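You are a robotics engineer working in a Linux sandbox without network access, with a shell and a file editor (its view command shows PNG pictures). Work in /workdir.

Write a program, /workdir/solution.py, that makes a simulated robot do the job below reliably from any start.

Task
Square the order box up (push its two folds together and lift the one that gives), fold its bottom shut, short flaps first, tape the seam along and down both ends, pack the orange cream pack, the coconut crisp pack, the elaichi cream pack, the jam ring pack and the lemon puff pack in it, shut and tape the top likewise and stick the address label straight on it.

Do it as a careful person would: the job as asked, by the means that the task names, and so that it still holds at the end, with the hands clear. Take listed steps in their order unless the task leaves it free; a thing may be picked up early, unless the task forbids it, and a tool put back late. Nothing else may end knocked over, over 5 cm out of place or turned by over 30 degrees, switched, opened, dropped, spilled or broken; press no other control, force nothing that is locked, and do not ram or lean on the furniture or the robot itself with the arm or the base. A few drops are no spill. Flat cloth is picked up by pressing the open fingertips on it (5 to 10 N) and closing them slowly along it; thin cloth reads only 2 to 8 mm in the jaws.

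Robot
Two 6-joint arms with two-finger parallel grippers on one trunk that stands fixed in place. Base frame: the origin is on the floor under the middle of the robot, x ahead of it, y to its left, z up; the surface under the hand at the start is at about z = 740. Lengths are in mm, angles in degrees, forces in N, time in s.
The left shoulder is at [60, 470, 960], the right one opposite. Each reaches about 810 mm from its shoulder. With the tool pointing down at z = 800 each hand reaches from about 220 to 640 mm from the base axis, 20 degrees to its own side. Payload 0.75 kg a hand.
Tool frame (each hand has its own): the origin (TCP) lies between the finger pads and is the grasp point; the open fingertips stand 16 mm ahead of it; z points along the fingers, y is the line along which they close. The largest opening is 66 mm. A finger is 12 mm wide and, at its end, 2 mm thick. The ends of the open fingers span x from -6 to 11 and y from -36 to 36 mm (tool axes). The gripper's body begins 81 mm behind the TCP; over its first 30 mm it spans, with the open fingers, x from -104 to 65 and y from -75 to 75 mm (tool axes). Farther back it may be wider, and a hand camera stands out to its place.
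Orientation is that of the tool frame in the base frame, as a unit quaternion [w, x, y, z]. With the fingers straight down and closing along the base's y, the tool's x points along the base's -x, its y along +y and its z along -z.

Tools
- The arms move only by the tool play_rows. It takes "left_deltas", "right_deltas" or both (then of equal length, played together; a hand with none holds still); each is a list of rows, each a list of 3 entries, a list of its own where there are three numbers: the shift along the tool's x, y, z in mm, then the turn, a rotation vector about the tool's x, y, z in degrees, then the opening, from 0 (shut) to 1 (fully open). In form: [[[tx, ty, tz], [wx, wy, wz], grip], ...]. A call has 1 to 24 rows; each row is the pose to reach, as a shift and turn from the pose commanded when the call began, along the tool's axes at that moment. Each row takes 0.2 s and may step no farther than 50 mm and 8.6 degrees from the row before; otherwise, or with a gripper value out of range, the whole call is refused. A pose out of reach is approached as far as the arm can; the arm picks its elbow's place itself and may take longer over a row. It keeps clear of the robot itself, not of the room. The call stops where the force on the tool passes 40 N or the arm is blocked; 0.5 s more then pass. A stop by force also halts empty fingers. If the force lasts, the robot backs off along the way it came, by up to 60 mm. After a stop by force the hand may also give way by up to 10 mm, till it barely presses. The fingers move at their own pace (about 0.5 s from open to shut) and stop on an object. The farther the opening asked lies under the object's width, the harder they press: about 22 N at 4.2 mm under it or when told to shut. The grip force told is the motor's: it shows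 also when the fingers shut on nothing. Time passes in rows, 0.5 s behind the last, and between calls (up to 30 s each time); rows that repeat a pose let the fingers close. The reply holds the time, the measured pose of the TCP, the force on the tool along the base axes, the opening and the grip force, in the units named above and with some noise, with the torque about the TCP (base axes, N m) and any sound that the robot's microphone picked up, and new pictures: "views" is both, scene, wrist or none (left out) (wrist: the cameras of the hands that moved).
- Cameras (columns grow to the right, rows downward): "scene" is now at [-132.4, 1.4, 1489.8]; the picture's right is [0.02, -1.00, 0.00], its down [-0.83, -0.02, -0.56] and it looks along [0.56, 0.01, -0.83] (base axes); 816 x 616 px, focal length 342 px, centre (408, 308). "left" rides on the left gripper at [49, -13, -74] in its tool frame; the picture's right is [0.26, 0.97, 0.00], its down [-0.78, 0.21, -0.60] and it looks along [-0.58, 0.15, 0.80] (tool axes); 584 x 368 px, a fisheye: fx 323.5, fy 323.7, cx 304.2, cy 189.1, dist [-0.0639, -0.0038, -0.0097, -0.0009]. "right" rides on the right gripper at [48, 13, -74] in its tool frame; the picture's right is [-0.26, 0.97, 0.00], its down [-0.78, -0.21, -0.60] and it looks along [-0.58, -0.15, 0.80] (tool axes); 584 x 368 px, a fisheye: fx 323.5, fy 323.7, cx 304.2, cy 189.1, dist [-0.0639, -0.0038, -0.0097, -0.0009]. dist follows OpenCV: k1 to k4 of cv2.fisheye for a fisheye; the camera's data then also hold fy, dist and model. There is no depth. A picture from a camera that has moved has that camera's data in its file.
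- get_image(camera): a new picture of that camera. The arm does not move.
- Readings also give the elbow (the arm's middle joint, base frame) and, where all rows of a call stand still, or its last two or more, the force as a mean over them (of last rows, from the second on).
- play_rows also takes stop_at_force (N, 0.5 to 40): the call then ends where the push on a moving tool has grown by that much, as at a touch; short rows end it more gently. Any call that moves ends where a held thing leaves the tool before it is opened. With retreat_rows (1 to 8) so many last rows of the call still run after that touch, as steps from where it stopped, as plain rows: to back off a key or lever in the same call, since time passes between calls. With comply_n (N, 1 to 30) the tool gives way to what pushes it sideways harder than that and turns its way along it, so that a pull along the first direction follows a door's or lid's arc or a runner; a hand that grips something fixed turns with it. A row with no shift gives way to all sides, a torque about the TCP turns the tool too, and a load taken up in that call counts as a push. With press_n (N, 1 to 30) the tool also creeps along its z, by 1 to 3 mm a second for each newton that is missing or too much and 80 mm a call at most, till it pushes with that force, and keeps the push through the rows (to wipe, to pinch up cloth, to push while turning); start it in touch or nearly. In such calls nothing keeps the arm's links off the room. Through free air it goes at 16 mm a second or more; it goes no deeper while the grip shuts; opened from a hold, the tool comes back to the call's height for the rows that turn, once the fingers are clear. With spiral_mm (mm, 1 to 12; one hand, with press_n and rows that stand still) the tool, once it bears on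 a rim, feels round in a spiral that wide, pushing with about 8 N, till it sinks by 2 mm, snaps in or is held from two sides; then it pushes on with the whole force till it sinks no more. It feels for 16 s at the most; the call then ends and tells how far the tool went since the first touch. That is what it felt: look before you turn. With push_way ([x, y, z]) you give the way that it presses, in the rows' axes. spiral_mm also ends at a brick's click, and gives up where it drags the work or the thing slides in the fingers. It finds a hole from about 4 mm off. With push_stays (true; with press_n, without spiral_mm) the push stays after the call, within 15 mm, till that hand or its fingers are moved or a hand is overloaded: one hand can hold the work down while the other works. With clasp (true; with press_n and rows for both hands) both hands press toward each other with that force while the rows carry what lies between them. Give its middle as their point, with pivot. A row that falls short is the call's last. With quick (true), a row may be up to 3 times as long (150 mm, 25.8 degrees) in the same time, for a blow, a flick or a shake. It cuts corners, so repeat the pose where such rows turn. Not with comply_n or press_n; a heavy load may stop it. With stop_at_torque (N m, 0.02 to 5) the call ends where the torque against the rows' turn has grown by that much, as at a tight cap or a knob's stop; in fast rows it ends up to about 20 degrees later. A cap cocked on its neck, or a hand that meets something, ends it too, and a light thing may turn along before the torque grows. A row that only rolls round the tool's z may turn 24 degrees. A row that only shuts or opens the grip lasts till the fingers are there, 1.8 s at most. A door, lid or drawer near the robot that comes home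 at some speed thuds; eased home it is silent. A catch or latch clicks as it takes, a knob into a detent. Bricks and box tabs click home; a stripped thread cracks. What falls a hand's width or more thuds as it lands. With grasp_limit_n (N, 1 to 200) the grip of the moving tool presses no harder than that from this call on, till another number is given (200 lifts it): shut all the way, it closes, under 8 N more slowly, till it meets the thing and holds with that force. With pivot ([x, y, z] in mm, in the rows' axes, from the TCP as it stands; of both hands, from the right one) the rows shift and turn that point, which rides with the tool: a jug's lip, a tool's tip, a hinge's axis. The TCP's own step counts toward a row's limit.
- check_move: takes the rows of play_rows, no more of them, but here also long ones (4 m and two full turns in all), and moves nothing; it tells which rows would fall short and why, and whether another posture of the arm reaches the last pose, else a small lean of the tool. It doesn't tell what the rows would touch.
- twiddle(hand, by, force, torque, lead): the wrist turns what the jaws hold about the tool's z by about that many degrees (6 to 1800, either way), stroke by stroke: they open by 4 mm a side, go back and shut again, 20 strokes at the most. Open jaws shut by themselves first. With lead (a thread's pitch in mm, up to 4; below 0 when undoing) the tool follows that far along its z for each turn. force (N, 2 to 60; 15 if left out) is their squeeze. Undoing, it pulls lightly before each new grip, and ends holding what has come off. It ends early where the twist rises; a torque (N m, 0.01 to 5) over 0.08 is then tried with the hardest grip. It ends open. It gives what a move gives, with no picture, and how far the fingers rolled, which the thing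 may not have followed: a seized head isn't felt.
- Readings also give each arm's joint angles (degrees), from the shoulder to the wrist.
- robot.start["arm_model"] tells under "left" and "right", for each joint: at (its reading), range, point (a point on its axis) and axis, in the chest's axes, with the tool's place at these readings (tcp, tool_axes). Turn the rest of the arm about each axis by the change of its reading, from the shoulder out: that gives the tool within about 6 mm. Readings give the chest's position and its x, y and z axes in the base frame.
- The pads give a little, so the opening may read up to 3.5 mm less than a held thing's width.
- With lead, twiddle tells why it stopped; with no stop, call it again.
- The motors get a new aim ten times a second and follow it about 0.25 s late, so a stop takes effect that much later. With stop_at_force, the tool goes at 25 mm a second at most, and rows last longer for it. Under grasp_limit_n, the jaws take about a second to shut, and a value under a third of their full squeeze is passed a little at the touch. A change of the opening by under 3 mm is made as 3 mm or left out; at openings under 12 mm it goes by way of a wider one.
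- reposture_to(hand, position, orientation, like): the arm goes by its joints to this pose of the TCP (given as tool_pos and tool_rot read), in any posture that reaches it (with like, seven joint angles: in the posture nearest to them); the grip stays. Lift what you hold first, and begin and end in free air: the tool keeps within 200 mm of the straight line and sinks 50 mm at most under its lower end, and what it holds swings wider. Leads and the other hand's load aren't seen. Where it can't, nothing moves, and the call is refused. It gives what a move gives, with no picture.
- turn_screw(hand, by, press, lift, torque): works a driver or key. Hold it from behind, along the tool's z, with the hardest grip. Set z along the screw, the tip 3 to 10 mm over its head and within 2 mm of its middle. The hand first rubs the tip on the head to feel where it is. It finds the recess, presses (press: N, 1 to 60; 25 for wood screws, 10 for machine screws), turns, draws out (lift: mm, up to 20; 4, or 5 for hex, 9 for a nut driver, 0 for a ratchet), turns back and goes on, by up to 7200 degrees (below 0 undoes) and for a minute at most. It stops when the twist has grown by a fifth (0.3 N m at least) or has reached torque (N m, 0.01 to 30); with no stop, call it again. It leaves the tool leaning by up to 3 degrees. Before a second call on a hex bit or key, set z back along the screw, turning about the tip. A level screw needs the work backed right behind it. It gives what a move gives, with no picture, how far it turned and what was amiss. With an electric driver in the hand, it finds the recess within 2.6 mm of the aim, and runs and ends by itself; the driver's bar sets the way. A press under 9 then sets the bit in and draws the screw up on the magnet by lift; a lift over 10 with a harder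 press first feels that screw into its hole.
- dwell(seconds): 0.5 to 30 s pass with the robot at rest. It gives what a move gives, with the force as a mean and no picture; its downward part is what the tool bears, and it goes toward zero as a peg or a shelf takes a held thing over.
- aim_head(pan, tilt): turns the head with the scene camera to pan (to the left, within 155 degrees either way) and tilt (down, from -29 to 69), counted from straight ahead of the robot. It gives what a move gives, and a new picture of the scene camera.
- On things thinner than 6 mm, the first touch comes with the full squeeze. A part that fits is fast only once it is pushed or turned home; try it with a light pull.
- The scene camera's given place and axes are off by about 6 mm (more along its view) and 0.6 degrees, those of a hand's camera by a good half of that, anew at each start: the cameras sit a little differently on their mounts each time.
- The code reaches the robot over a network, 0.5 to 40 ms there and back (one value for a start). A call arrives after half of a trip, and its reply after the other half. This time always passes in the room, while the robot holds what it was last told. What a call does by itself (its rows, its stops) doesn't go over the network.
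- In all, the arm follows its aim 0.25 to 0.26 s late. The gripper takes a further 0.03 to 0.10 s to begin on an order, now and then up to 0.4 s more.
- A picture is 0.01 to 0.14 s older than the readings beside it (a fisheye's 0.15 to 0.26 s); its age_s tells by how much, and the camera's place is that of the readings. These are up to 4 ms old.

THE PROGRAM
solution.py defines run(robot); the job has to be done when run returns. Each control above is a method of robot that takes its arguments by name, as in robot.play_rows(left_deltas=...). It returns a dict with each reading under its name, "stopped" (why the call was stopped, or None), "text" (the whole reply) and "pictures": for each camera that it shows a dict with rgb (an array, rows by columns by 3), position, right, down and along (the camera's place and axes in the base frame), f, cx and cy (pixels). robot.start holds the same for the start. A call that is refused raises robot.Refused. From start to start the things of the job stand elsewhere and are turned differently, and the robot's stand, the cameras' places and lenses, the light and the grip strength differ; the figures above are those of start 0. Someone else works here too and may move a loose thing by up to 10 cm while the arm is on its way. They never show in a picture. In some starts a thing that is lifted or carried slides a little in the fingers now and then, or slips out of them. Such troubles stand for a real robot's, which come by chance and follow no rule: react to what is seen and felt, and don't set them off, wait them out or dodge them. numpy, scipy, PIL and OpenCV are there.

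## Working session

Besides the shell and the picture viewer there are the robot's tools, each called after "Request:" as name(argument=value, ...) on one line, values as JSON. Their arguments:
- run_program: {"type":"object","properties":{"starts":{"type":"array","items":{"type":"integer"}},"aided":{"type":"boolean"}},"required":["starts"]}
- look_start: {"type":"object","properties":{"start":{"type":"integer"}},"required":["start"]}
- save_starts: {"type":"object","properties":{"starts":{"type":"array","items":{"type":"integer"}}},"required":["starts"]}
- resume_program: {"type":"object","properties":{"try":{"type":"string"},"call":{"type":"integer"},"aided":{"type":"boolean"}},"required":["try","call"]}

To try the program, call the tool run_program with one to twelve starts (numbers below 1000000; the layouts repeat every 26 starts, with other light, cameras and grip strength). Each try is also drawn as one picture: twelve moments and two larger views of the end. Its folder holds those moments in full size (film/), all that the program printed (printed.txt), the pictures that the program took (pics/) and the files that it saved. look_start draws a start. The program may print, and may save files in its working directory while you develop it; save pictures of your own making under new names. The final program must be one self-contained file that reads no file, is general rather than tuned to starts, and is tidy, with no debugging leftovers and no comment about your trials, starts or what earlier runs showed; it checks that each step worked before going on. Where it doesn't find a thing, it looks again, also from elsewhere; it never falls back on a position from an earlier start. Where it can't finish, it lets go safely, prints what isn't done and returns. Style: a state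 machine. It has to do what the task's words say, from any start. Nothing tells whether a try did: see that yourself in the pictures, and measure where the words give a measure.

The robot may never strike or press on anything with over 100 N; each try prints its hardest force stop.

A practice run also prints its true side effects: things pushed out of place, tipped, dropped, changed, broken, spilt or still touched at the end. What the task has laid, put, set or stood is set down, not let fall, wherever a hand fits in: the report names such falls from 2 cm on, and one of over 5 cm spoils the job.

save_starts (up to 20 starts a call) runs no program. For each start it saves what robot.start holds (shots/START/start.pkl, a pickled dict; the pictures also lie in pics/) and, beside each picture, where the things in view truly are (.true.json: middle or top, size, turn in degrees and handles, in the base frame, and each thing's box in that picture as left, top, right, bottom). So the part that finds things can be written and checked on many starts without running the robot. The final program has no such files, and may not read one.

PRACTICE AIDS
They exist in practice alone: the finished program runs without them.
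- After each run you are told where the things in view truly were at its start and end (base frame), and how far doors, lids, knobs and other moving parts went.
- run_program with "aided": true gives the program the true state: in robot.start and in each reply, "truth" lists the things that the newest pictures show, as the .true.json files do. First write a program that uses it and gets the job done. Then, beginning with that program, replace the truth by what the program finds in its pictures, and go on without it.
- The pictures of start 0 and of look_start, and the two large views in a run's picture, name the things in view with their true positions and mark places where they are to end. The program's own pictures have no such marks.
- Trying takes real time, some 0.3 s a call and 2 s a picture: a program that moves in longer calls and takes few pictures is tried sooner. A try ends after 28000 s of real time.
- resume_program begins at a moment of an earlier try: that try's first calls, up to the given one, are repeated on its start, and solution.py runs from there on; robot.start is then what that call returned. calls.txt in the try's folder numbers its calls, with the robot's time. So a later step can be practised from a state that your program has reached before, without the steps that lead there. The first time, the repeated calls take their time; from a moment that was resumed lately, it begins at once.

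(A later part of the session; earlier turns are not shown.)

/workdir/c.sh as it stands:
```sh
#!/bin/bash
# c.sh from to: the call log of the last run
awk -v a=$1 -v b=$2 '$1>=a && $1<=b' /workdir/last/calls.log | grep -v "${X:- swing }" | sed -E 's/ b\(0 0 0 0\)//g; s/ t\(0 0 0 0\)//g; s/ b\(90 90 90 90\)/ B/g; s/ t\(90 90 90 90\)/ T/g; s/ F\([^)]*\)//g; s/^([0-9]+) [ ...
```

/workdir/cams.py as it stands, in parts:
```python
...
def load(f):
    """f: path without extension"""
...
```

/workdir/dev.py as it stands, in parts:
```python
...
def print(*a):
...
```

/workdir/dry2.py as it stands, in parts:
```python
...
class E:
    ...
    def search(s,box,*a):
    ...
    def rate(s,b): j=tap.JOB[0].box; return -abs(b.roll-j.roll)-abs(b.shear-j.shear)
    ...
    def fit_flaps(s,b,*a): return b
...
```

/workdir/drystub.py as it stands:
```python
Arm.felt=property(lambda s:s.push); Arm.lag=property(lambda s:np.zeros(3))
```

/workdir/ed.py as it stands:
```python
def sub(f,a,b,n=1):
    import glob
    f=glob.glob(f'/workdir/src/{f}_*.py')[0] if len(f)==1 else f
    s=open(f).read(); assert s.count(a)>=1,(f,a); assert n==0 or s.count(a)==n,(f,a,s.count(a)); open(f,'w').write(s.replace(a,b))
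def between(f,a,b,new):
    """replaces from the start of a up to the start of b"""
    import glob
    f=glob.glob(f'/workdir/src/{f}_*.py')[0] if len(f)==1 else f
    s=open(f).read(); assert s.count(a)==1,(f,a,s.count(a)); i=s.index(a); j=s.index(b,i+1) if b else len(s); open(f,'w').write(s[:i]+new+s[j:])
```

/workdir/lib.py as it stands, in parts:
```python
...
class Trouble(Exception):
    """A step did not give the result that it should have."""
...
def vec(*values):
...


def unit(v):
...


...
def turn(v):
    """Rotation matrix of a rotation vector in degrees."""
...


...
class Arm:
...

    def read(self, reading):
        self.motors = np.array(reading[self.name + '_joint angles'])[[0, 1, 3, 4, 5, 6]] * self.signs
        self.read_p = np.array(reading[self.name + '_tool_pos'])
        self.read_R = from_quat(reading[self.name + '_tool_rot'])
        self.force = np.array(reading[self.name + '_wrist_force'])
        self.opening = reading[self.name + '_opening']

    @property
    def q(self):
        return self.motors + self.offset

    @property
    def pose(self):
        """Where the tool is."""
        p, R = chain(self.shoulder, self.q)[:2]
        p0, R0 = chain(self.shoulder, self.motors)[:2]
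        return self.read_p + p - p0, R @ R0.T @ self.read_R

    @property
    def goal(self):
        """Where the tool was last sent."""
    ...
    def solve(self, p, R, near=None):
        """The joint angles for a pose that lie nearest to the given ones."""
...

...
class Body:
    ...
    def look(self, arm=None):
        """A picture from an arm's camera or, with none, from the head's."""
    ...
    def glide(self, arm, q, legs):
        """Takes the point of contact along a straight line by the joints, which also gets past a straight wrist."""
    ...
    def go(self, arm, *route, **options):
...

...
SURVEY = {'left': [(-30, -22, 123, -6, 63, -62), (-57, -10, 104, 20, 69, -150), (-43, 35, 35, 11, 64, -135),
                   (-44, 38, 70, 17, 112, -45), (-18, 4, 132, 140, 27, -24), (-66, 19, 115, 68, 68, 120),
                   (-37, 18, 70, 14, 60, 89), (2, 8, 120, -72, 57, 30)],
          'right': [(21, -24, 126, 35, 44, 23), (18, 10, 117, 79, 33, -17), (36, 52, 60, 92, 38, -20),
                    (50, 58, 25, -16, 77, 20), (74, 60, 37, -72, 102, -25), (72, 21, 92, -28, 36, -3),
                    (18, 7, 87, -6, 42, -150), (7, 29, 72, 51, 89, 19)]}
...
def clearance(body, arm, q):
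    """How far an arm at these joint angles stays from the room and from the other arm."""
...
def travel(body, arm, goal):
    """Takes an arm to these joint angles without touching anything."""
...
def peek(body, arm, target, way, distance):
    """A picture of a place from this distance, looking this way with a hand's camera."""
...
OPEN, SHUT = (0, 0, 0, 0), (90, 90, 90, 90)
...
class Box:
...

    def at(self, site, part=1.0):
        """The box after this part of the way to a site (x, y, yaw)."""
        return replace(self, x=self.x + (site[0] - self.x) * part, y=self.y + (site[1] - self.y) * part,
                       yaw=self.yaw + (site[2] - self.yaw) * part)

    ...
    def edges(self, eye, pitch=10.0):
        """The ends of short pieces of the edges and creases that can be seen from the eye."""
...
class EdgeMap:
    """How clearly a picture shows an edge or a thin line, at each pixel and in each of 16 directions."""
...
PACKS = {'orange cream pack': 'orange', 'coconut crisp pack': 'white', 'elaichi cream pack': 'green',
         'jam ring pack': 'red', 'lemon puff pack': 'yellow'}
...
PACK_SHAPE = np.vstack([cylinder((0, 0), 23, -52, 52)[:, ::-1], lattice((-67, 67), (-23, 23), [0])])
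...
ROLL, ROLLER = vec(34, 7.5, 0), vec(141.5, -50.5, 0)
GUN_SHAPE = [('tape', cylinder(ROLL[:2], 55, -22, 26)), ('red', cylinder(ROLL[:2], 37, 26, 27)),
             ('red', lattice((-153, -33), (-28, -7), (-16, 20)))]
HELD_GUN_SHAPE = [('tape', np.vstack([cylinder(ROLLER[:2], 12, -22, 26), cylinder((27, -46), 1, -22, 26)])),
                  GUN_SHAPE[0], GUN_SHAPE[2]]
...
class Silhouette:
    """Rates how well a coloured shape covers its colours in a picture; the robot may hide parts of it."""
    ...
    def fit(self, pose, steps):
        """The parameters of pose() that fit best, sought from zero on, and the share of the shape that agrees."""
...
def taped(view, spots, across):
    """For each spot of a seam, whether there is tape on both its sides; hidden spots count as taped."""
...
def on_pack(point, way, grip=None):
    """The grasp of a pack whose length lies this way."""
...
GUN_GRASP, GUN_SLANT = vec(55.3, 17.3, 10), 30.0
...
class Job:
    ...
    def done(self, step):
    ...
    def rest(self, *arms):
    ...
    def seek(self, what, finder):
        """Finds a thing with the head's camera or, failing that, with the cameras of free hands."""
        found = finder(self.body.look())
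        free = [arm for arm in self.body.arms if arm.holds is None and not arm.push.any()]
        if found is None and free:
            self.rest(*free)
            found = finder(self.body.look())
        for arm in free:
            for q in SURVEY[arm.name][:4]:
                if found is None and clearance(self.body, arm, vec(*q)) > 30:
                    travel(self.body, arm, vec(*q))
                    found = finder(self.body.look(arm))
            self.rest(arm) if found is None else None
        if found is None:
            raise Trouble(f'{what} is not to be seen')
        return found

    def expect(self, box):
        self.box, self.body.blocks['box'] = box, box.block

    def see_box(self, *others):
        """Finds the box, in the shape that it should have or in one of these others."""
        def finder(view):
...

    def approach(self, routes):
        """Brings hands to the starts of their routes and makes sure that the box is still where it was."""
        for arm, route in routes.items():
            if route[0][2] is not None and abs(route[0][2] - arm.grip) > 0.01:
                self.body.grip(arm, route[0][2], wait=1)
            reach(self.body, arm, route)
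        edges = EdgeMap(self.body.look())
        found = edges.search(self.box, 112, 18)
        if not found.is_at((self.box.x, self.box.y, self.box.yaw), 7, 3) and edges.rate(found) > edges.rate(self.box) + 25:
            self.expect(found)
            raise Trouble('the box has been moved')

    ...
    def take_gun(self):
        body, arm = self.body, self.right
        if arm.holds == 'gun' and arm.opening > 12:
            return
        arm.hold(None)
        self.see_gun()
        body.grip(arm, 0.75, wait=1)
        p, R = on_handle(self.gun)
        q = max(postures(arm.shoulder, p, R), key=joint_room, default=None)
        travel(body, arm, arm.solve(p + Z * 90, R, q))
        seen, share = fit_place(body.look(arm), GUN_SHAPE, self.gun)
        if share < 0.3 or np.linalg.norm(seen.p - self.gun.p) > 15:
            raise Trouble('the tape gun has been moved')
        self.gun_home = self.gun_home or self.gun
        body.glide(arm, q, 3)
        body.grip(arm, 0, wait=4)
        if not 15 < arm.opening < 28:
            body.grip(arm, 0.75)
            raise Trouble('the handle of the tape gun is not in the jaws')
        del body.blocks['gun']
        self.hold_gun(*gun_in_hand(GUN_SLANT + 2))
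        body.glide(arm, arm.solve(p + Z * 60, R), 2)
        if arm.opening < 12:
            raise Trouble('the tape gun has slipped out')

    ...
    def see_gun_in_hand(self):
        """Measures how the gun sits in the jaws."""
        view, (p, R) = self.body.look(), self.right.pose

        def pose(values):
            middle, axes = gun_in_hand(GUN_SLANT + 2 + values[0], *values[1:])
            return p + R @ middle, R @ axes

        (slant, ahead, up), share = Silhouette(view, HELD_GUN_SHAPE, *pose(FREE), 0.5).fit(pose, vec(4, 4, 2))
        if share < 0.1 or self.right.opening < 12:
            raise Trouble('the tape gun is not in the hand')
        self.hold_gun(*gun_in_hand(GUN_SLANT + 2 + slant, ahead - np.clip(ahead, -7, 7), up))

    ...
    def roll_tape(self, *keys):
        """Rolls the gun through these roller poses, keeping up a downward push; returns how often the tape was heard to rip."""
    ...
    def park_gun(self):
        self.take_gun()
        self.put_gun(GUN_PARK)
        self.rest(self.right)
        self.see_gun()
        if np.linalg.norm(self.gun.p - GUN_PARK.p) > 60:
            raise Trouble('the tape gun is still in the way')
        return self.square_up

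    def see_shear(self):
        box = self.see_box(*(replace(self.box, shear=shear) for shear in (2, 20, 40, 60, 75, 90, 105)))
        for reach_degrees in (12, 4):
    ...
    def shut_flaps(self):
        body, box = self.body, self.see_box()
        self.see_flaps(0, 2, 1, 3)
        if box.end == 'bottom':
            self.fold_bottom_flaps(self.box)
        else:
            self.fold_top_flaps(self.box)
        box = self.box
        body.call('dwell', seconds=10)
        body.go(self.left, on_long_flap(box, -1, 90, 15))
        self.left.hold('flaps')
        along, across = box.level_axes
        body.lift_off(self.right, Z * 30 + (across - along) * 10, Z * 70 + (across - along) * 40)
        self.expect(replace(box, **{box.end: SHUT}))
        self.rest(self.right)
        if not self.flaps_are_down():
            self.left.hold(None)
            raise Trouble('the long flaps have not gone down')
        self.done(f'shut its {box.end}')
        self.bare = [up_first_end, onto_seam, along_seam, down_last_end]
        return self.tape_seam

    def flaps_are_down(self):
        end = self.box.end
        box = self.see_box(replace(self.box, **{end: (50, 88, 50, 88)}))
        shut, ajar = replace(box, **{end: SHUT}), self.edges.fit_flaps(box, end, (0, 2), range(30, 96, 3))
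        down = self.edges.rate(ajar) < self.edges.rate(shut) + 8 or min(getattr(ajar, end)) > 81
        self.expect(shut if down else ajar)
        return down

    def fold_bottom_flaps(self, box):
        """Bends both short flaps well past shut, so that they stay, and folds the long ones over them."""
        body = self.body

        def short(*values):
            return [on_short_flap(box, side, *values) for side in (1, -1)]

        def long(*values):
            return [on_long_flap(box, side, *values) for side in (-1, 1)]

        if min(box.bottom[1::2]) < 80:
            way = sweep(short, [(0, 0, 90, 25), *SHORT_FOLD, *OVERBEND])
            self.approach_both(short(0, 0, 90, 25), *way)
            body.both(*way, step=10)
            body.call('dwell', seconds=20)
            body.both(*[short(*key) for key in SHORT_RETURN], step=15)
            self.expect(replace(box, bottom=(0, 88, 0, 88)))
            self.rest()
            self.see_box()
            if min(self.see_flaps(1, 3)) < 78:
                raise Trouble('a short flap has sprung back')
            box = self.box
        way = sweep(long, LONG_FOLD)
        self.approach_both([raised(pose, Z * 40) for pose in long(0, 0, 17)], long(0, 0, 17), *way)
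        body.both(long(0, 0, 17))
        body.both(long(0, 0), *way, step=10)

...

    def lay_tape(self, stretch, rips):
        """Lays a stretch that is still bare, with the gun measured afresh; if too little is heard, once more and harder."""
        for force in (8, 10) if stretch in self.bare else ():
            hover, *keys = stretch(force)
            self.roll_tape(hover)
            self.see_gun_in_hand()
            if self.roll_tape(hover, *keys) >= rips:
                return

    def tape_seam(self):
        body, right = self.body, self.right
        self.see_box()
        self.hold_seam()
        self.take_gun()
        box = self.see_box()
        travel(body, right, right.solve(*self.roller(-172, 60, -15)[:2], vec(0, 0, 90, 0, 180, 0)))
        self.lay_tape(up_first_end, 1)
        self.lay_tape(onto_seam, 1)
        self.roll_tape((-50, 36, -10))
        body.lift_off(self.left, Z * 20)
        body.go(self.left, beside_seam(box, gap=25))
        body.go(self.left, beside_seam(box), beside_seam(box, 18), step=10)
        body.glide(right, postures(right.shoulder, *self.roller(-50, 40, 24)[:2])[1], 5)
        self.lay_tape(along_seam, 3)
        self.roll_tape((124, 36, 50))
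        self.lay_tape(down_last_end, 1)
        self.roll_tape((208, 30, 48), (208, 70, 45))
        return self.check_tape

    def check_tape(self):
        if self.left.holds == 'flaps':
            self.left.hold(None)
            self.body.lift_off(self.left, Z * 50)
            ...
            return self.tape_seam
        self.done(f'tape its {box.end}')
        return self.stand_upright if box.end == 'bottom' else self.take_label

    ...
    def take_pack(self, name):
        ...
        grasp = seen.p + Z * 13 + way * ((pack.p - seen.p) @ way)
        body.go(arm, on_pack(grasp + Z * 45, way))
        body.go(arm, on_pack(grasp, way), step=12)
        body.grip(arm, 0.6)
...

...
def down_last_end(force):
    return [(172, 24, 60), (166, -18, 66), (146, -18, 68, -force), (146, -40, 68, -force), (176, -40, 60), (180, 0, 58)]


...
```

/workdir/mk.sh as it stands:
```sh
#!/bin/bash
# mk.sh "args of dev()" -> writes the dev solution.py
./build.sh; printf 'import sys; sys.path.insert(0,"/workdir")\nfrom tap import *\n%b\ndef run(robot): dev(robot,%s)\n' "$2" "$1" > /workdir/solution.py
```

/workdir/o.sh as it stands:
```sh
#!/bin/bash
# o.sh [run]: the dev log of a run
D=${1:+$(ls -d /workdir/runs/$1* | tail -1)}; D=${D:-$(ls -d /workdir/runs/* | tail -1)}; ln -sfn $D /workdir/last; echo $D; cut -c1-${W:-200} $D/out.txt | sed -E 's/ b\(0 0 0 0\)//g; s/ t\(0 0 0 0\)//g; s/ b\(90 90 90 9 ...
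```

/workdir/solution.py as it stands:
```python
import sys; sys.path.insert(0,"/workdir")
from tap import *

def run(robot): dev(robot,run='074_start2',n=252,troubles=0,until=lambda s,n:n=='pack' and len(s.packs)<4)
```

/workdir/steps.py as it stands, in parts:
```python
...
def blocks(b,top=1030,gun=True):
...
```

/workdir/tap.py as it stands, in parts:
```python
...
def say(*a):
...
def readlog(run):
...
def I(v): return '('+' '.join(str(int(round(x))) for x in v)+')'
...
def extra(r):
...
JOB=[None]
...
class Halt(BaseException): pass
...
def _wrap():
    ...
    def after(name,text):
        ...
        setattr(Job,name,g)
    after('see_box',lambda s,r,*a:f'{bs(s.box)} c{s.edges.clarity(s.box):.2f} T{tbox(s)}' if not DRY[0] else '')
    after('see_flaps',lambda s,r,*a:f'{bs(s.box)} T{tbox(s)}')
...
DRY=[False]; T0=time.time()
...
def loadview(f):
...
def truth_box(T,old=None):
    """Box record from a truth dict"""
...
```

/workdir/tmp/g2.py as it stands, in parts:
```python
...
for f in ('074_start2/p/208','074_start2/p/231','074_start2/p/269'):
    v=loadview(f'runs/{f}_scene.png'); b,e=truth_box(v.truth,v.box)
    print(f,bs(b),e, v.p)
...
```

View /workdir/tmp/m.png

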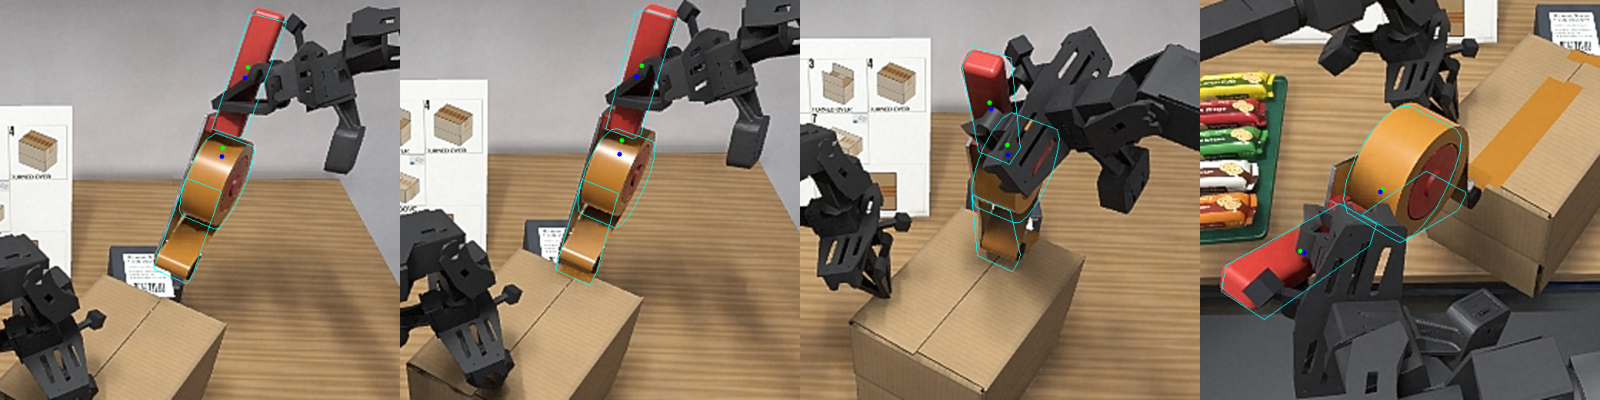

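```bash
cd /workdir && cat > tmp/g4.py <<'E'
import sys; sys.path.insert(0,'/workdir')
from tap import *
job,_=pickle.load(open('runs/074_start2/snap/252.pkl','rb'))
def hold(slant,ahead,up,play):
    axes=turn(Y*(GUN_SLANT+2+slant+180))@turn(Z*play)
    return axes@(GUN_GRASP+(ahead,0,up)),axes
for run,ns in (('078_start2',(276,287,309,325)),('077_start2',(276,287,305,331)),('075_start2',(275,389))):
  L={e['n']:e['r'] for e in readlog(run)}
  for n in ns:
    v=loadview(f'runs/{run}/p/{n}_scene.png'); job.right.read(L[n-1]); p,R=job.right.pose
    g=[t for k,t in v.truth.items() if 'gun' in k][0]; c=np.array(g['centre']); h=np.array(g['handles'][0]); b=truth_box(v.truth,v.box)[0]
    A=R@hold(3,0,0,0)[1]; want=unit(h-c); have=A@unit(vec(-93,-17.5,0)); A=turn(np.degrees(np.cross(have,want)))@A; T=(c+A@ROLLER-b.lid)@turn(Z*b.yaw)
    out=[]
    for name,ix,steps in (('nom',[],[]),('s',[0],[4]),('su',[0,2],[4,2]),('sp',[0,3],[4,3]),('sup',[0,2,3],[4,2,3]),('sau',[0,1,2],[4,4,2])):
        def pose(values):
            w=np.zeros(4); w[ix]=values; m,a=hold(*w); return p+R@m,R@a
        S=Silhouette(v,HELD_GUN_SHAPE,*pose(np.zeros(len(ix))),0.5)
        val,share=S.fit(pose,vec(*steps)) if ix else (np.zeros(0),0); P,A=pose(val)
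        out.append(f'{name}{I(val)}{I((P+A@ROLLER-v.box.lid)@turn(Z*v.box.yaw)-T)}')
    print(n,I(T),*out)
E
python tmp/g4.py
```

```text
276 (-157 -9 33) nom()(-12 9 -1) s(2)(-12 2 -1) su(2 0)(-12 2 -1) sp(0 -8)(13 10 12) sup(0 0 -8)(11 9 11) sau(2 11 -2)(-9 1 -12)
287 (-129 -12 20) nom()(9 24 11) s(4)(10 8 10) su(5 2)(10 9 10) sp(0 -12)(47 23 29) sup(0 2 -11)(45 24 28) sau(3 18 -3)(13 11 -8)
309 (-52 0 31) nom()(9 13 6) s(1)(9 8 6) su(2 4)(9 9 5) sp(2 2)(3 6 7) sup(3 4 2)(1 7 7) sau(2 21 0)(1 4 -14)
325 (180 -5 31) nom()(8 12 -1) s(10)(8 -23 -1) su(8 8)(7 -9 -2) sp(-14 30)(-27 60 95) sup(-10 5 27)(-28 51 86) sau(8 2 7)(5 -11 -2)
276 (-161 -13 34) nom()(-9 13 -1) s(4)(-9 1 -1) su(3 -2)(-9 0 -1) sp(3 -2)(-4 2 1) sup(2 -2 -3)(0 3 3) sau(3 10 -2)(-6 0 -10)
287 (-128 -14 21) nom()(8 30 9) s(7)(8 6 8) su(7 0)(8 7 8) sp(6 0)(9 7 9) sup(7 0 0)(9 7 9) sau(7 11 -1)(10 5 -3)
305 (-48 7 28) nom()(2 18 5) s(4)(1 5 3) su(4 0)(1 5 3) sp(4 1)(-3 4 4) sup(4 0 2)(-4 4 4) sau(4 18 -4)(-6 -1 -14)
331 (181 1 30) nom()(4 18 -1) s(10)(2 -16 -1) su(9 4)(2 -8 -2) sp(-2 18)(-28 27 52) sup(0 2 16)(-25 21 44) sau(9 -2 4)(3 -8 -1)
275 (-150 -16 56) nom()(-12 15 5) s(4)(-12 2 5) su(4 -2)(-12 2 5) sp(2 -6)(5 8 14) sup(2 -2 -6)(5 7 14) sau(4 16 -2)(-8 -1 -11)
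389 (-153 -14 66) nom()(-10 12 -3) s(3)(-9 0 -3) su(3 -3)(-9 -2 -3) sp(3 -2)(-3 1 0) sup(3 -2 -2)(-3 -1 0) sau(3 8 -2)(-7 -2 -11)
```

```bash
cd /workdir && python - <<'E'
from ed import *
between('h',"    def lay_tape(self","    def tape_seam",'''    def lay_tape(self, stretch, rips):
        """Lays a stretch if it is still bare; if too little tape is heard to come off, once more and harder."""
        for force in (8, 10):
            hover, *keys = stretch(force)
            self.roll_tape(hover)
            if stretch is not down_last_end:            # there the roll hides the roller from the camera
                self.see_gun_in_hand()
            if stretch not in self.bare or self.roll_tape(hover, *keys) >= rips:
                return

''')
sub('h',"np.clip(ahead, -7, 7)","np.clip(ahead, -11, 11)")
between('h',"        if not self.flaps_are_down():\n            print('The flaps have","        self.done(f'tape its",'''        box, top = self.see_box(self.box.ajar), self.edges.view
        along, across = box.level_axes
        seam = np.outer(range(-118, 120, 4), along)
        if box.is_ajar or taped(top, box.lid + seam, across).mean() < 0.15 and not self.flaps_are_down():
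            print('The flaps have sprung open.')
            self.to_do.insert(0, f'shut its {box.end}')
            return self.shut_flaps
        end = peek(self.body, self.right, box.lid - 134 * along - 20 * Z, along - Z * 0.9, 220)
        self.rest()
        down = np.outer(range(12, 42, 3), -Z)
        spots = {up_first_end: (end, down - 134 * along), onto_seam: (top, seam[:18]), along_seam: (top, seam[18:]),
                 down_last_end: (top, down + 134 * along)}
        self.bare = [stretch for stretch, (view, points) in spots.items()
                     if np.count_nonzero(~taped(view, box.lid + points, across)) > 1]
        if self.bare:
            print('Tape is missing:', ', '.join(stretch.__name__.replace('_', ' ') for stretch in self.bare))
            return self.tape_seam
''')
sub('h',"""        box, top = self.see_box(self.box.ajar), self.edges.view
""","""        box, top = self.see_box(self.box.ajar), self.edges.view
""")
sub('h',"if box.is_ajar or taped(top, box.lid + seam, across).mean() < 0.15 and not self.flaps_are_down():","if getattr(box, box.end) != SHUT:")
between('h',"        self.rest(self.right)\n        if not self.flaps_are_down","        self.done(f'shut its",'''        self.rest(self.right)
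        box = self.see_box()
        ajar = self.edges.fit_flaps(box, box.end, (0, 2), range(30, 96, 3))
        if self.edges.rate(ajar) > self.edges.rate(box) + 8 and min(getattr(ajar, box.end)) < 82:
            self.left.hold(None)
            self.expect(box.ajar)
            raise Trouble('the long flaps have not gone down')
''')
between('h',"    def flaps_are_down","    def fold_bottom_flaps","")
sub('e','''    def at(self, site, part=1.0):''','''    @property
    def ajar(self):
        """The box with its long flaps sprung back after they were shut."""
        return replace(self, **{self.end: (50, 88, 50, 88)})

    def at(self, site, part=1.0):''')
sub('h',"        if min(box.bottom[1::2]) < 80:\n","        if min(box.bottom[1::2]) < 80 and max(box.bottom[::2]) < 35:\n")
sub('h',"(146, -18, 68, -force), (146, -40, 68, -force)","(148, -18, 68, -force), (148, -40, 68, -force)")
E
./mk.sh "run='074_start2',n=252,troubles=0,until=lambda s,n:n=='pack' and len(s.packs)<4"; Q=1 python dry2.py 2 | tail -9 | head -3
cat > tmp/f1.py <<'E'
import sys; sys.path.insert(0,'/workdir')
from tap import *
for f in ('078_start2/p/356','075_start2/p/350','075_start2/p/461'):
    v=loadview(f'runs/{f}_scene.png'); E=EdgeMap(v); b=replace(v.box,bottom=SHUT)
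    print([round(E.rate(E.search(x,136,33)),1) for x in (b,b.ajar)])
E
python tmp/f1.py
```

```text
  !! 806 The box is packed, taped and labelled.
END 806 t=1540 real=10
LOW ('pitch', 'park_gun') (1, 'park_gun:1513/take_gun:1417/glide:344', ['(257 520 1106)', '(379 -334 819)'])
[np.float64(136.1), np.float64(95.9)]
[np.float64(136.6), np.float64(94.5)]
[np.float64(129.0), np.float64(82.4)]
```

Request:
resume_program(try="074_start2", call=252, aided=true)

```text
start 2: the program ran to its end; ended at 717 s after 205 calls; force stops 0; side effects: order pack2 is still touched; picture: runs/079_start2/film.png
truly, at the start (base frame, mm): order box middle [467.0, 104.0, 742.0], turned -82.0 degrees; orange cream pack middle [367.0, 371.0, 766.0], turned -84.0 degrees; order box inside top [420.0, 97.0, 833.0], turned -82.0 degrees; coconut crisp pack middle [431.0, 382.0, 766.0], turned -87.0 degrees; elaichi cream pack middle [495.0, 381.0, 766.0], turned -83.0 degrees; jam ring pack middle [558.0, 393.0, 766.0], turned -86.0 degrees; lemon puff pack middle [622.0, 392.0, 766.0], turned -84.0 degrees; address label middle [700.0, -188.0, 815.0], turned -91.0 degrees; order box back bottom flap middle [394.0, -88.0, 752.0], turned to 0.0 degrees (shut 90.0, open 0.0); order box front bottom flap middle [369.0, 90.0, 742.0], turned to 0.0 degrees (shut 90.0, open 0.0); order box left bottom flap middle [367.0, 130.0, 749.0], turned to 0.0 degrees (shut 90.0, open 0.0); order box back wall middle [492.0, -74.0, 752.0], turned to 178.0 degrees (shut 90.0, open 0.0); order box left wall middle [461.0, 143.0, 749.0], turned to 2.0 degrees (shut 90.0, open 0.0); order tray middle [495.0, 384.0, 746.0], turned -85.0 degrees; order box back top flap middle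 [590.0, -60.0, 752.0], turned to 0.0 degrees (shut 90.0, open 0.0); order box front top flap middle [564.0, 118.0, 742.0], turned to 0.0 degrees (shut 90.0, open 0.0)
truly, at the end (base frame, mm): order box middle [476.0, 40.0, 795.0], turned -88.0 degrees; orange cream pack middle [397.0, -6.0, 769.0], turned 1.0 degrees; coconut crisp pack middle [373.0, 380.0, 766.0], turned -88.0 degrees; elaichi cream pack middle [495.0, 381.0, 766.0], turned -83.0 degrees; jam ring pack middle [558.0, 393.0, 766.0], turned -86.0 degrees; lemon puff pack middle [622.0, 392.0, 766.0], turned -84.0 degrees; address label middle [700.0, -188.0, 815.0], turned -91.0 degrees; order tray middle [495.0, 384.0, 746.0], turned -85.0 degrees; order box left wall middle [380.0, 173.0, 795.0], turned to 92.0 degrees (shut 90.0, open 0.0); order box left top flap middle [380.0, 173.0, 890.0], turned to -0.0 degrees (shut 90.0, open 0.0); order box left bottom flap middle [380.0, 127.0, 746.0], turned to 89.9 degrees (shut 90.0, open 0.0); order box front bottom flap middle [430.0, 39.0, 742.0], turned to 90.1 degrees (shut 90.0, open 0.0); order box back bottom flap middle [338.0, 43.0, 742.0], turned to 90.1 degrees (shut 90.0, open 0.0); order box front top flap middle [476.0, 40.0, 894.0], turned to -0.9 degrees (shut 90.0, open 0.0); order box back wall middle [292.0, 42.0, 795.0], turned to 88.0 degrees (shut 90.0, open 0.0); order box back top flap middle [293.0, 42.0, 894.0], turned to 0.8 degrees (shut 90.0, open 0.0)
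truly, parts that move: order box back bottom flap turns from 90 (shut) to 0 (open) degrees: 0 at the start, 0 to 90.3 on the way, 90.1 at the end; order box front bottom flap turns from 90 (shut) to 0 (open) degrees: 0 at the start, 0 to 90.3 on the way, 90.1 at the end; order box left bottom flap turns from 90 (shut) to 0 (open) degrees: 0 at the start, 0 to 90 on the way, 89.9 at the end; order box back wall turns from 90 (shut) to 0 (open) degrees: 178 at the start, 88 to 178 on the way, 88 at the end; order box left wall turns from 90 (shut) to 0 (open) degrees: 2 at the start, 2 to 92 on the way, 92 at the end; order box back top flap turns from 90 (shut) to 0 (open) degrees: 0 at the start, 0 to 0.8 on the way, 0.8 at the end; order box front top flap turns from 90 (shut) to 0 (open) degrees: 0 at the start, -0.9 to 2 on the way, -0.9 at the end; order box left top flap turns from 90 (shut) to 0 (open) degrees: -0 at the start, -0 to -0 on the way, -0 at the end
```

```bash
cd /workdir && ./o.sh
```

```text
/workdir/runs/079_start2
== 252 tape_seam try0 t=428 real=0 [400.5 -96.4 yaw144.4 r180 s92 B t(2 0 0 0)]
    254 see_box [393.7 -93.8 yaw144.0 r180 s90 B] c0.18 T[400.4 -96.3 yaw144.4 r180 s92 B t(2 0 0 0)]
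    256 see_gun (588 -463 768) 23.0 T?
    269 see_box [393.2 -93.8 yaw144.0 r180 s90 B] c0.17 T[400.1 -96.4 yaw144.4 r180 s92 B]
    274 roll_tape (-172, 34, -15) rips 0  R(605 -233 1152) push(0 -1 2) o22 TR(-159 -14 34) box(400 -96 144)
    276 see_gun_in_hand (604 -237 1094) slant34.0 (-49 17 27) (-169 -12 32) TR(-160 -13 34) box(400 -96 144)
    284 roll_tape (-152, 34, -10) rips 3  R(575 -220 1163) push(-1 0 0) o22 TR(-164 -17 27) box(398 -97 144)
    285 roll_tape (-118, 30, -10) rips 0  R(546 -200 1154) push(2 1 2) o22 TR(-127 -14 18) box(398 -97 144)
    287 see_gun_in_hand (549 -209 1096) slant38.8 (-49 17 28) (-119 -9 26) TR(-127 -15 18) box(399 -97 144)
    294 roll_tape (-50, 36, -10) rips 3  R(494 -156 1164) push(0 0 0) o22 TR(-52 0 30) box(399 -97 144)
    295 roll_tape (-50, 36, -10) rips 0  R(494 -156 1164) push(0 0 0) o22 TR(-52 0 30) box(399 -97 144)
    304 roll_tape (-55, 30, 24) rips 0  R(402 -88 1159) push(-2 -2 5) o22 TR(-52 2 22) box(399 -96 144)
    306 see_gun_in_hand (430 -118 1107) slant37.2 (-54 17 35) (-52 3 18) TR(-52 3 22) box(399 -96 144)
    318 roll_tape (124, 34, 50) rips 5  R(185 62 1129) push(0 0 3) o22 TR(133 6 35) box(399 -96 144)
    319 roll_tape (124, 36, 50) rips 0  R(185 62 1131) push(0 0 3) o22 TR(134 6 36) box(399 -96 144)
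    320 roll_tape (172, 24, 60) rips 0  R(127 106 1097) push(-1 -2 2) o22 TR(180 4 27) box(399 -96 144)
    326 roll_tape (180, 0, 58) rips 2  R(121 107 1076) push(0 0 2) o22 TR(197 18 -7) box(400 -96 144)
    328 roll_tape (208, 70, 45) rips 0 SNAP R(127 105 1177) push(0 -1 2) o22 TR(227 16 65) box(400 -96 144)
== 328 check_tape try0 t=535 real=83 [399.6 -95.8 yaw144.2 r180 s92 B t(2 0 0 0)]
REFUSED reposture_to it found no way there; nothing moved (-7 -4 0 107 54 28 -80)
    351 see_box [392.6 -93.8 yaw144.2 r180 s90 B] c0.18 T[398.1 -94.8 yaw145.6 r180 s90 B]
== 360 stand_upright try0 t=574 real=108 [398.1 -94.8 yaw145.6 r180 s90 B]
    362 see_box [392.6 -93.4 yaw144.3 r180 s90 B] c0.18 T[398.1 -94.8 yaw145.6 r180 s90 B]
    377 see_box [380.7 -46.5 yaw108.1 r180 s90 B] c0.15 T[385.7 -47.8 yaw108.4 r180 s92 B]
    385 see_box [386.3 -34.4 yaw95.5 r180 s90 B] c0.18 T[390.3 -35.2 yaw95.6 r180 s92 B]
    410 see_box [381.1 41.2 yaw91.2 r0 s90 B] c0.19 T[383.1 39.7 yaw90.9 r0 s90 B]
== 410 pack try0 t=659 real=168 [383.1 39.7 yaw90.9 r0 s90 B]
    412 see_box [381.1 41.4 yaw91.2 r0 s90 B] c0.19 T[383.1 39.7 yaw90.9 r0 s90 B]
    415 see_pack orange cream pack (365 376 764) 99.2 T(367 377 766) yaw-84.0 tilt0
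    427 see_box [381.1 41.6 yaw91.0 r0 s90 B] c0.19 T[383.8 37.8 yaw91.5 r0 s92 B t(-1 0 1 0)]
== 438 pack try0 t=698 real=193 [383.8 37.9 yaw91.5 r0 s92 B t(-1 0 1 0)]
    440 see_box [380.7 41.4 yaw91.1 r0 s90 B] c0.18 T[383.8 37.9 yaw91.5 r0 s92 B t(-1 0 1 0)]
    443 see_pack coconut crisp pack (434 381 764) 93.2 T(431 382 766) yaw-87.0 tilt0
  !! at pack:1763/take_pack:1801
  !! 454 the coconut crisp pack is not in the jaws
HALT 454
END 456 t=717 real=204
```

```bash
cd /workdir && ./c.sh 362 456 | cut -c1-190; ls last/p | grep png | tail -8 | tr '\n' ' '; ./tools_m.py tmp/m.png 2 368 last/p/420_left.png $(ls last/p/44*_left.png last/p/45*_left.png 2>/dev/null) last/p/456_scene.png:100,150,500,400
```

```text
362 seek:1275 look scene
363 approach:1321 L(258 519 1097) lag(0 0 -1) push(-2 0 2) o52   [398.1 -94.8 yaw145.6 r180 s90 B]
367 approach:1321 R(257 -520 1098) lag(-1 -1 -1) push(-1 1 2) o53   [399.5 -95.9 yaw144.2 r180 s92 B t(2 0 0 0)]
372 approach:1323 look scene
373 slide_box:1371 L(317 -41 953) lag(-3 1 -3) push(1 -1 -5) o52 | R(463 -145 955) lag(-2 1 -2) push(0 0 -6) o53   [399.6 -95.1 yaw144.3 r180 s92 B]
374 slide_box:1373 L(383 57 954) lag(-5 -2 -3) push(1 0 -3) o52 | R(392 -125 955) lag(4 -6 -1) push(0 3 -5) o52   [385.8 -47.8 yaw108.4 r180 s92 B]
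375 slide_box:1373 L(386 59 1017) lag(-1 -1 0) push(0 0 0) o52 | R(389 -120 1017) lag(1 -1 1) push(-1 0 0) o53   [385.7 -47.8 yaw108.4 r180 s92 B]
377 seek:1275 look scene
381 approach:1323 look scene
382 slide_box:1371 L(351 38 953) lag(-1 0 -3) push(-1 1 -5) o53 | R(407 -131 955) lag(-1 0 -2) push(0 0 -6) o53   [385.5 -47.8 yaw108.3 r180 s92 B]
383 slide_box:1373 L(386 59 1016) lag(-1 0 0) push(0 0 0) o52 | R(388 -120 1017) lag(0 -2 1) push(1 1 0) o53   [390.3 -35.2 yaw95.6 r180 s92 B]
385 seek:1275 look scene
386 approach:1321 L(387 59 1016) lag(0 0 0) push(0 0 0) o0   [390.3 -35.2 yaw95.6 r180 s92 B]
391 approach:1321 R(388 -120 1020) lag(1 -1 4) push(1 1 -3) o66   [390.3 -35.2 yaw95.6 r180 s92 B]
396 approach:1323 look scene
397 roll_box:1394 L(367 145 873) lag(-2 0 0) push(2 -2 -1) o0 | R(403 -214 873) lag(0 0 0) push(-1 -1 0) o66   [390.3 -35.1 yaw95.7 r180 s92 B]
398 roll_box:1395 L(374 117 872) lag(3 2 -1) push(-1 -9 1) o0 | R(401 -184 873) lag(1 -1 1) push(-1 10 0) o66   [392.7 -34.1 yaw94.8 r180 s92 B]
399 roll_box:1396 L(376 151 930) lag(-4 -2 0) push(2 -10 -1) o0 | R(392 -148 929) lag(-1 -1 -1) push(0 11 1) o66   [370.8 -0.0 yaw93.2 r90 s92 B] tilt1
400 roll_box:1396 L(379 188 843) lag(-4 -1 -1) push(1 -10 0) o0 | R(385 -111 844) lag(2 -1 0) push(-1 9 1) o66   [381.8 37.5 yaw91.6 r0 s92 B] e32
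401 roll_box:1396 L(381 188 812) lag(-2 -1 1) push(1 -10 -1) o0 | R(386 -110 814) lag(4 -1 3) push(-1 10 -1) o66   [383.6 37.9 yaw91.5 r0 s92 B]
402 roll_box:1398 L(382 213 812) lag(-1 -1 1) push(0 1 0) o0 | R(382 -134 812) lag(-1 1 0) push(0 -1 1) o66   [383.8 37.9 yaw91.5 r0 s92 B]
403 roll_box:1399 L(382 229 914) lag(-1 0 0) push(0 0 1) o0 | R(382 -149 913) lag(-1 -1 -1) push(0 1 1) o66   [383.7 37.8 yaw91.5 r0 s92 B t(-1 0 0 0)]
410 seek:1275 look scene
412 seek:1275 look scene
415 seek:1275 look scene
416 take_pack:1789 L(257 520 1101) lag(0 1 3) push(1 1 -5) o57   [383.1 39.7 yaw90.9 r0 s90 B]
420 take_pack:1791 look left
421 take_pack:1796 L(363 381 835) lag(-2 2 0) push(2 -2 -3) o57   [383.8 37.8 yaw91.5 r0 s92 B t(-1 0 1 0)]
422 take_pack:1797 L(365 380 791) lag(0 1 1) push(0 -1 -1) o57   [383.8 37.8 yaw91.5 r0 s92 B t(-1 0 1 0)]
423 take_pack:1798 L(365 380 790) lag(0 1 0) push(-1 0 2) o46   [383.8 37.8 yaw91.5 r0 s92 B t(-1 0 1 0)]
424 take_pack:1805 L(364 380 820) lag(0 1 0) push(0 0 1) o46   [383.8 37.8 yaw91.5 r0 s92 B t(-1 0 1 0)]
425 take_pack:1806 L(365 380 1006) lag(0 1 1) push(0 0 0) o46   [383.8 37.8 yaw91.5 r0 s92 B t(-1 0 1 0)]
427 seek:1275 look scene
433 approach:1323 look scene
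434 pack:1773 L(389 -8 843) lag(0 1 -1) push(0 1 1) o46   [384.0 37.8 yaw91.4 r0 s92 B t(-1 0 1 0)]
435 pack:1774 L(389 -8 796) lag(0 0 2) push(1 -1 -2) o46   [384.0 37.8 yaw91.4 r0 s92 B t(-1 0 1 0)]
436 pack:1778 L(388 -7 792) lag(-1 1 -2) push(0 1 2) o52   [384.0 37.8 yaw91.4 r0 s92 B t(-1 0 1 0)]
437 pack:1779 L(389 -9 844) lag(-1 -1 0) push(-1 1 1) o52   [384.0 37.8 yaw91.4 r0 s92 B t(-1 0 1 0)]
438 pack:1780 L(388 16 1009) lag(-1 -1 1) push(-1 1 0) o52   [383.8 37.9 yaw91.5 r0 s92 B t(-1 0 1 0)]
440 seek:1275 look scene
443 seek:1275 look scene
444 take_pack:1789 L(388 17 1012) lag(-1 0 4) push(1 -1 -2) o57   [383.8 37.9 yaw91.5 r0 s92 B t(-1 0 1 0)]
450 take_pack:1791 look left
451 take_pack:1796 L(428 384 836) lag(0 1 1) push(0 -1 -2) o57   [383.8 37.8 yaw91.5 r0 s92 B t(-1 0 1 0)]
452 take_pack:1797 L(429 384 791) lag(0 1 1) push(0 0 0) o57   [383.8 37.8 yaw91.5 r0 s92 B t(-1 0 1 0)]
453 take_pack:1798 L(428 384 790) lag(-1 0 0) push(0 0 2) o39   [383.8 37.8 yaw91.5 r0 s92 B t(-1 0 1 0)]
454 take_pack:1800 L(428 383 789) lag(-1 -1 0) push(-1 0 2) o57   [383.8 37.8 yaw91.5 r0 s92 B t(-1 0 1 0)]
456  look scene
415_scene.png 420_left.png 427_scene.png 433_scene.png 440_scene.png 443_scene.png 450_left.png 456_scene.png (740, 1172, 3)
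```

View /workdir/tmp/m.png

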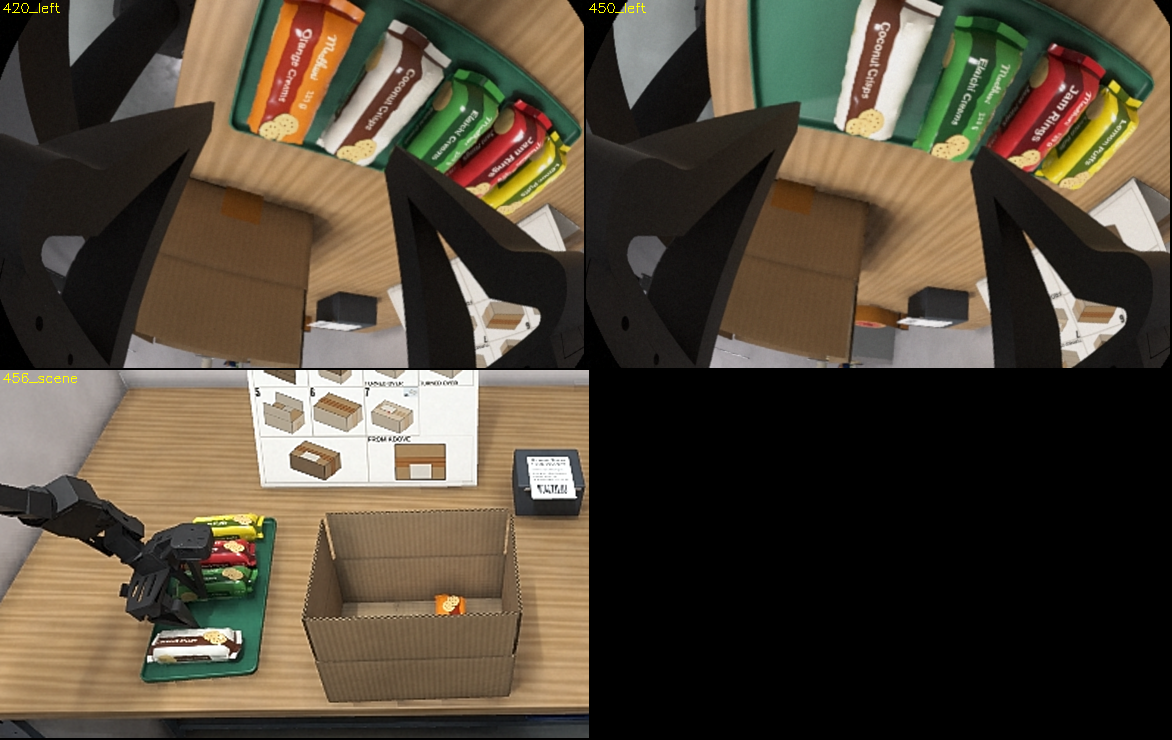

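```bash
cd /workdir && python - <<'E'
import sys; sys.path.insert(0,'/workdir')
from tap import *
for e in readlog('079_start2'):
    if 443<=e['n']<=454:
        print(e['n'],e['name'],round(e['r'].get('time',0),1),I(e['r'].get('left_tool_pos',[])),[(t['centre'],t['yaw']) for t in e['r'].get('truth',[]) if 'coconut' in t['name']],extra(e['r']))
E
```

```text
443 get_image 0 () [([431.0, 382.0, 766.0], -87.0)] 
444 play_rows 703.8 (390 15 1017) [([431.0, 382.0, 766.0], -87.0)] 
445 reposture_to 705.3 (472 165 1062) [([431.0, 382.0, 766.0], -87.0)] 
446 reposture_to 706.7 (482 315 1100) [([431.0, 382.0, 766.0], -87.0)] 
447 reposture_to 708.1 (440 438 1123) [([431.0, 382.0, 766.0], -87.0)] 
448 reposture_to 709.4 (427 445 895) [([431.0, 382.0, 766.0], -87.0)] 
449 dwell 710.4 (427 445 894) [([431.0, 382.0, 766.0], -87.0)] 
450 get_image 0 () [([431.0, 382.0, 766.0], -87.0)] 
451 play_rows 711.8 (427 386 834) [([423.0, 382.0, 766.0], -87.0)] 
452 play_rows 713.1 (427 386 789) [([373.0, 380.0, 766.0], -88.0)] 
453 play_rows 714.6 (426 386 788) [([373.0, 380.0, 766.0], -88.0)] 
454 play_rows 716.1 (426 385 788) [([373.0, 380.0, 766.0], -88.0)] 
```

```bash
cd /workdir && python - <<'E'
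from ed import *
sub('h',"""        body.go(arm, on_pack(grasp + Z * 45, way))
""","""        body.go(arm, on_pack(grasp + Z * 42, way))
        self.confirm(f'the {name}', arm, [(PACKS[name], PACK_SHAPE)], seen, 7)
""")
sub('h',"""        seen, share = fit_place(body.look(arm), GUN_SHAPE, self.gun)
        if share < 0.3 or np.linalg.norm(seen.p - self.gun.p) > 15:
            raise Trouble('the tape gun has been moved')
        self.gun_home = self.gun_home or self.gun
        body.glide(arm, q, 3)
""","""        body.glide(arm, arm.solve(p + Z * 48, R), 1)
        self.confirm('the tape gun', arm, GUN_SHAPE, self.gun, 12)
        body.glide(arm, q, 2)
""")
sub('h',"""        del body.blocks['gun']
""","""        del body.blocks['gun']
        self.gun_home = self.gun_home or self.gun
""")
sub('h',"""    def approach(self, routes):""",'''    def confirm(self, what, arm, shape, place, mm):
        """Makes sure that a thing still lies under the hand that is about to take it."""
        seen, share = fit_place(self.body.look(arm), shape, place, 0.2)
        if share < 0.15 or np.any(np.abs((seen.p - place.p) @ place.axes) > (20, mm, 1)):
            raise Trouble(f'{what} has been moved')

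    def approach(self, routes):''')
sub('h',"""        for arm in free:
            for q in SURVEY[arm.name][:4]:
                if found is None and clearance(self.body, arm, vec(*q)) > 30:
                    travel(self.body, arm, vec(*q))
                    found = finder(self.body.look(arm))
            self.rest(arm) if found is None else None
        if found is None:
            raise Trouble(f'{what} is not to be seen')
        return found
""","""        for arm in free:
            for q in SURVEY[arm.name][:4]:
                if found is not None:
                    break
                if clearance(self.body, arm, vec(*q)) > 30:
                    travel(self.body, arm, vec(*q))
                    found = finder(self.body.look(arm))
                    self.rest(arm)
        if found is None:
            raise Trouble(f'{what} is not to be seen')
        return found
""")
sub('tap.py',"    after('see_box',","""    fp=lib.fit_place
    def fit_place(view,shape,place,*a):
        r=fp(view,shape,place,*a)
        if JOB[0] and getattr(view,'arm',None) and not DRY[0]: say('     ',JOB[0].body.robot.n,'fit',shape[0][0],I(r[0].p),f'{r[0].yaw:.0f} share {r[1]:.2f} off',I((r[0].p-place.p)@place.axes))
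        return r
    lib.fit_place=fit_place
    after('see_box',""")
E
grep -n "fit_place\|def stub" drystub.py | head; ./mk.sh "run='079_start2',n=438,troubles=1"; Q=1 python dry2.py 2 | tail -9 | head -3
```

```text
  !! 816 The box is packed, taped and labelled.
END 816 t=1542 real=9
LOW ('pitch', 'park_gun') (5, 'park_gun:1520/take_gun:1423/glide:344', ['(257 520 1106)', '(384 -332 786)'])
```

Request:
resume_program(try="079_start2", call=438, aided=true)

```text
start 2: the program ran to its end; ended at 811 s after 86 calls; force stops 0; side effects: order gun on the floor; picture: runs/080_start2/film.png
truly, at the start (base frame, mm): order box middle [467.0, 104.0, 742.0], turned -82.0 degrees; orange cream pack middle [367.0, 371.0, 766.0], turned -84.0 degrees; order box inside top [420.0, 97.0, 833.0], turned -82.0 degrees; coconut crisp pack middle [431.0, 382.0, 766.0], turned -87.0 degrees; elaichi cream pack middle [495.0, 381.0, 766.0], turned -83.0 degrees; jam ring pack middle [558.0, 393.0, 766.0], turned -86.0 degrees; lemon puff pack middle [622.0, 392.0, 766.0], turned -84.0 degrees; address label middle [700.0, -188.0, 815.0], turned -91.0 degrees; order box back bottom flap middle [394.0, -88.0, 752.0], turned to 0.0 degrees (shut 90.0, open 0.0); order box front bottom flap middle [369.0, 90.0, 742.0], turned to 0.0 degrees (shut 90.0, open 0.0); order box left bottom flap middle [367.0, 130.0, 749.0], turned to 0.0 degrees (shut 90.0, open 0.0); order box back wall middle [492.0, -74.0, 752.0], turned to 178.0 degrees (shut 90.0, open 0.0); order box left wall middle [461.0, 143.0, 749.0], turned to 2.0 degrees (shut 90.0, open 0.0); order tray middle [495.0, 384.0, 746.0], turned -85.0 degrees; order box back top flap middle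 [590.0, -60.0, 752.0], turned to 0.0 degrees (shut 90.0, open 0.0); order box front top flap middle [564.0, 118.0, 742.0], turned to 0.0 degrees (shut 90.0, open 0.0)
truly, at the end (base frame, mm): order box middle [575.0, -34.0, 925.0], turned 166.0 degrees; orange cream pack middle [355.0, -2.0, 762.0], turned -14.0 degrees; coconut crisp pack middle [431.0, 382.0, 766.0], turned -87.0 degrees; elaichi cream pack middle [495.0, 381.0, 766.0], turned -83.0 degrees; jam ring pack middle [558.0, 393.0, 766.0], turned -86.0 degrees; lemon puff pack middle [622.0, 392.0, 766.0], turned -84.0 degrees; address label middle [700.0, -188.0, 815.0], turned -91.0 degrees; order tray middle [495.0, 384.0, 746.0], turned -85.0 degrees
truly, parts that move: order box back bottom flap turns from 90 (shut) to 0 (open) degrees: 0 at the start, 0 to 90.3 on the way, 42.9 at the end; order box front bottom flap turns from 90 (shut) to 0 (open) degrees: 0 at the start, 0 to 90.3 on the way, 53 at the end; order box left bottom flap turns from 90 (shut) to 0 (open) degrees: 0 at the start, 0 to 90 on the way, 89 at the end; order box back wall turns from 90 (shut) to 0 (open) degrees: 178 at the start, 87.9 to 178 on the way, 92.1 at the end; order box left wall turns from 90 (shut) to 0 (open) degrees: 2 at the start, 2 to 92 on the way, 87.9 at the end; order box back top flap turns from 90 (shut) to 0 (open) degrees: 0 at the start, 0 to 4.4 on the way, 4.4 at the end; order box front top flap turns from 90 (shut) to 0 (open) degrees: 0 at the start, 0 to 2.2 on the way, 1.2 at the end; order box left top flap turns from 90 (shut) to 0 (open) degrees: -0 at the start, -0.2 to 0.4 on the way, 0.4 at the end
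pack: the box is not to be seen
```

```bash
cd /workdir && ./o.sh
```

```text
/workdir/runs/080_start2
== 438 pack try0 t=699 real=147 [575.2 -33.8 yaw-13.7 r270 s88 b(53 89 43 89) t(1 0 0 1)]
  !! at pack:1767/see_box:1302/seek:1289
  !! 480 pack: the box is not to be seen
== 482 pack try1 t=757 real=185 
  !! at pack:1767/see_box:1302/seek:1289
  !! 522 the box is not to be seen
HALT 522
END 524 t=811 real=222
```

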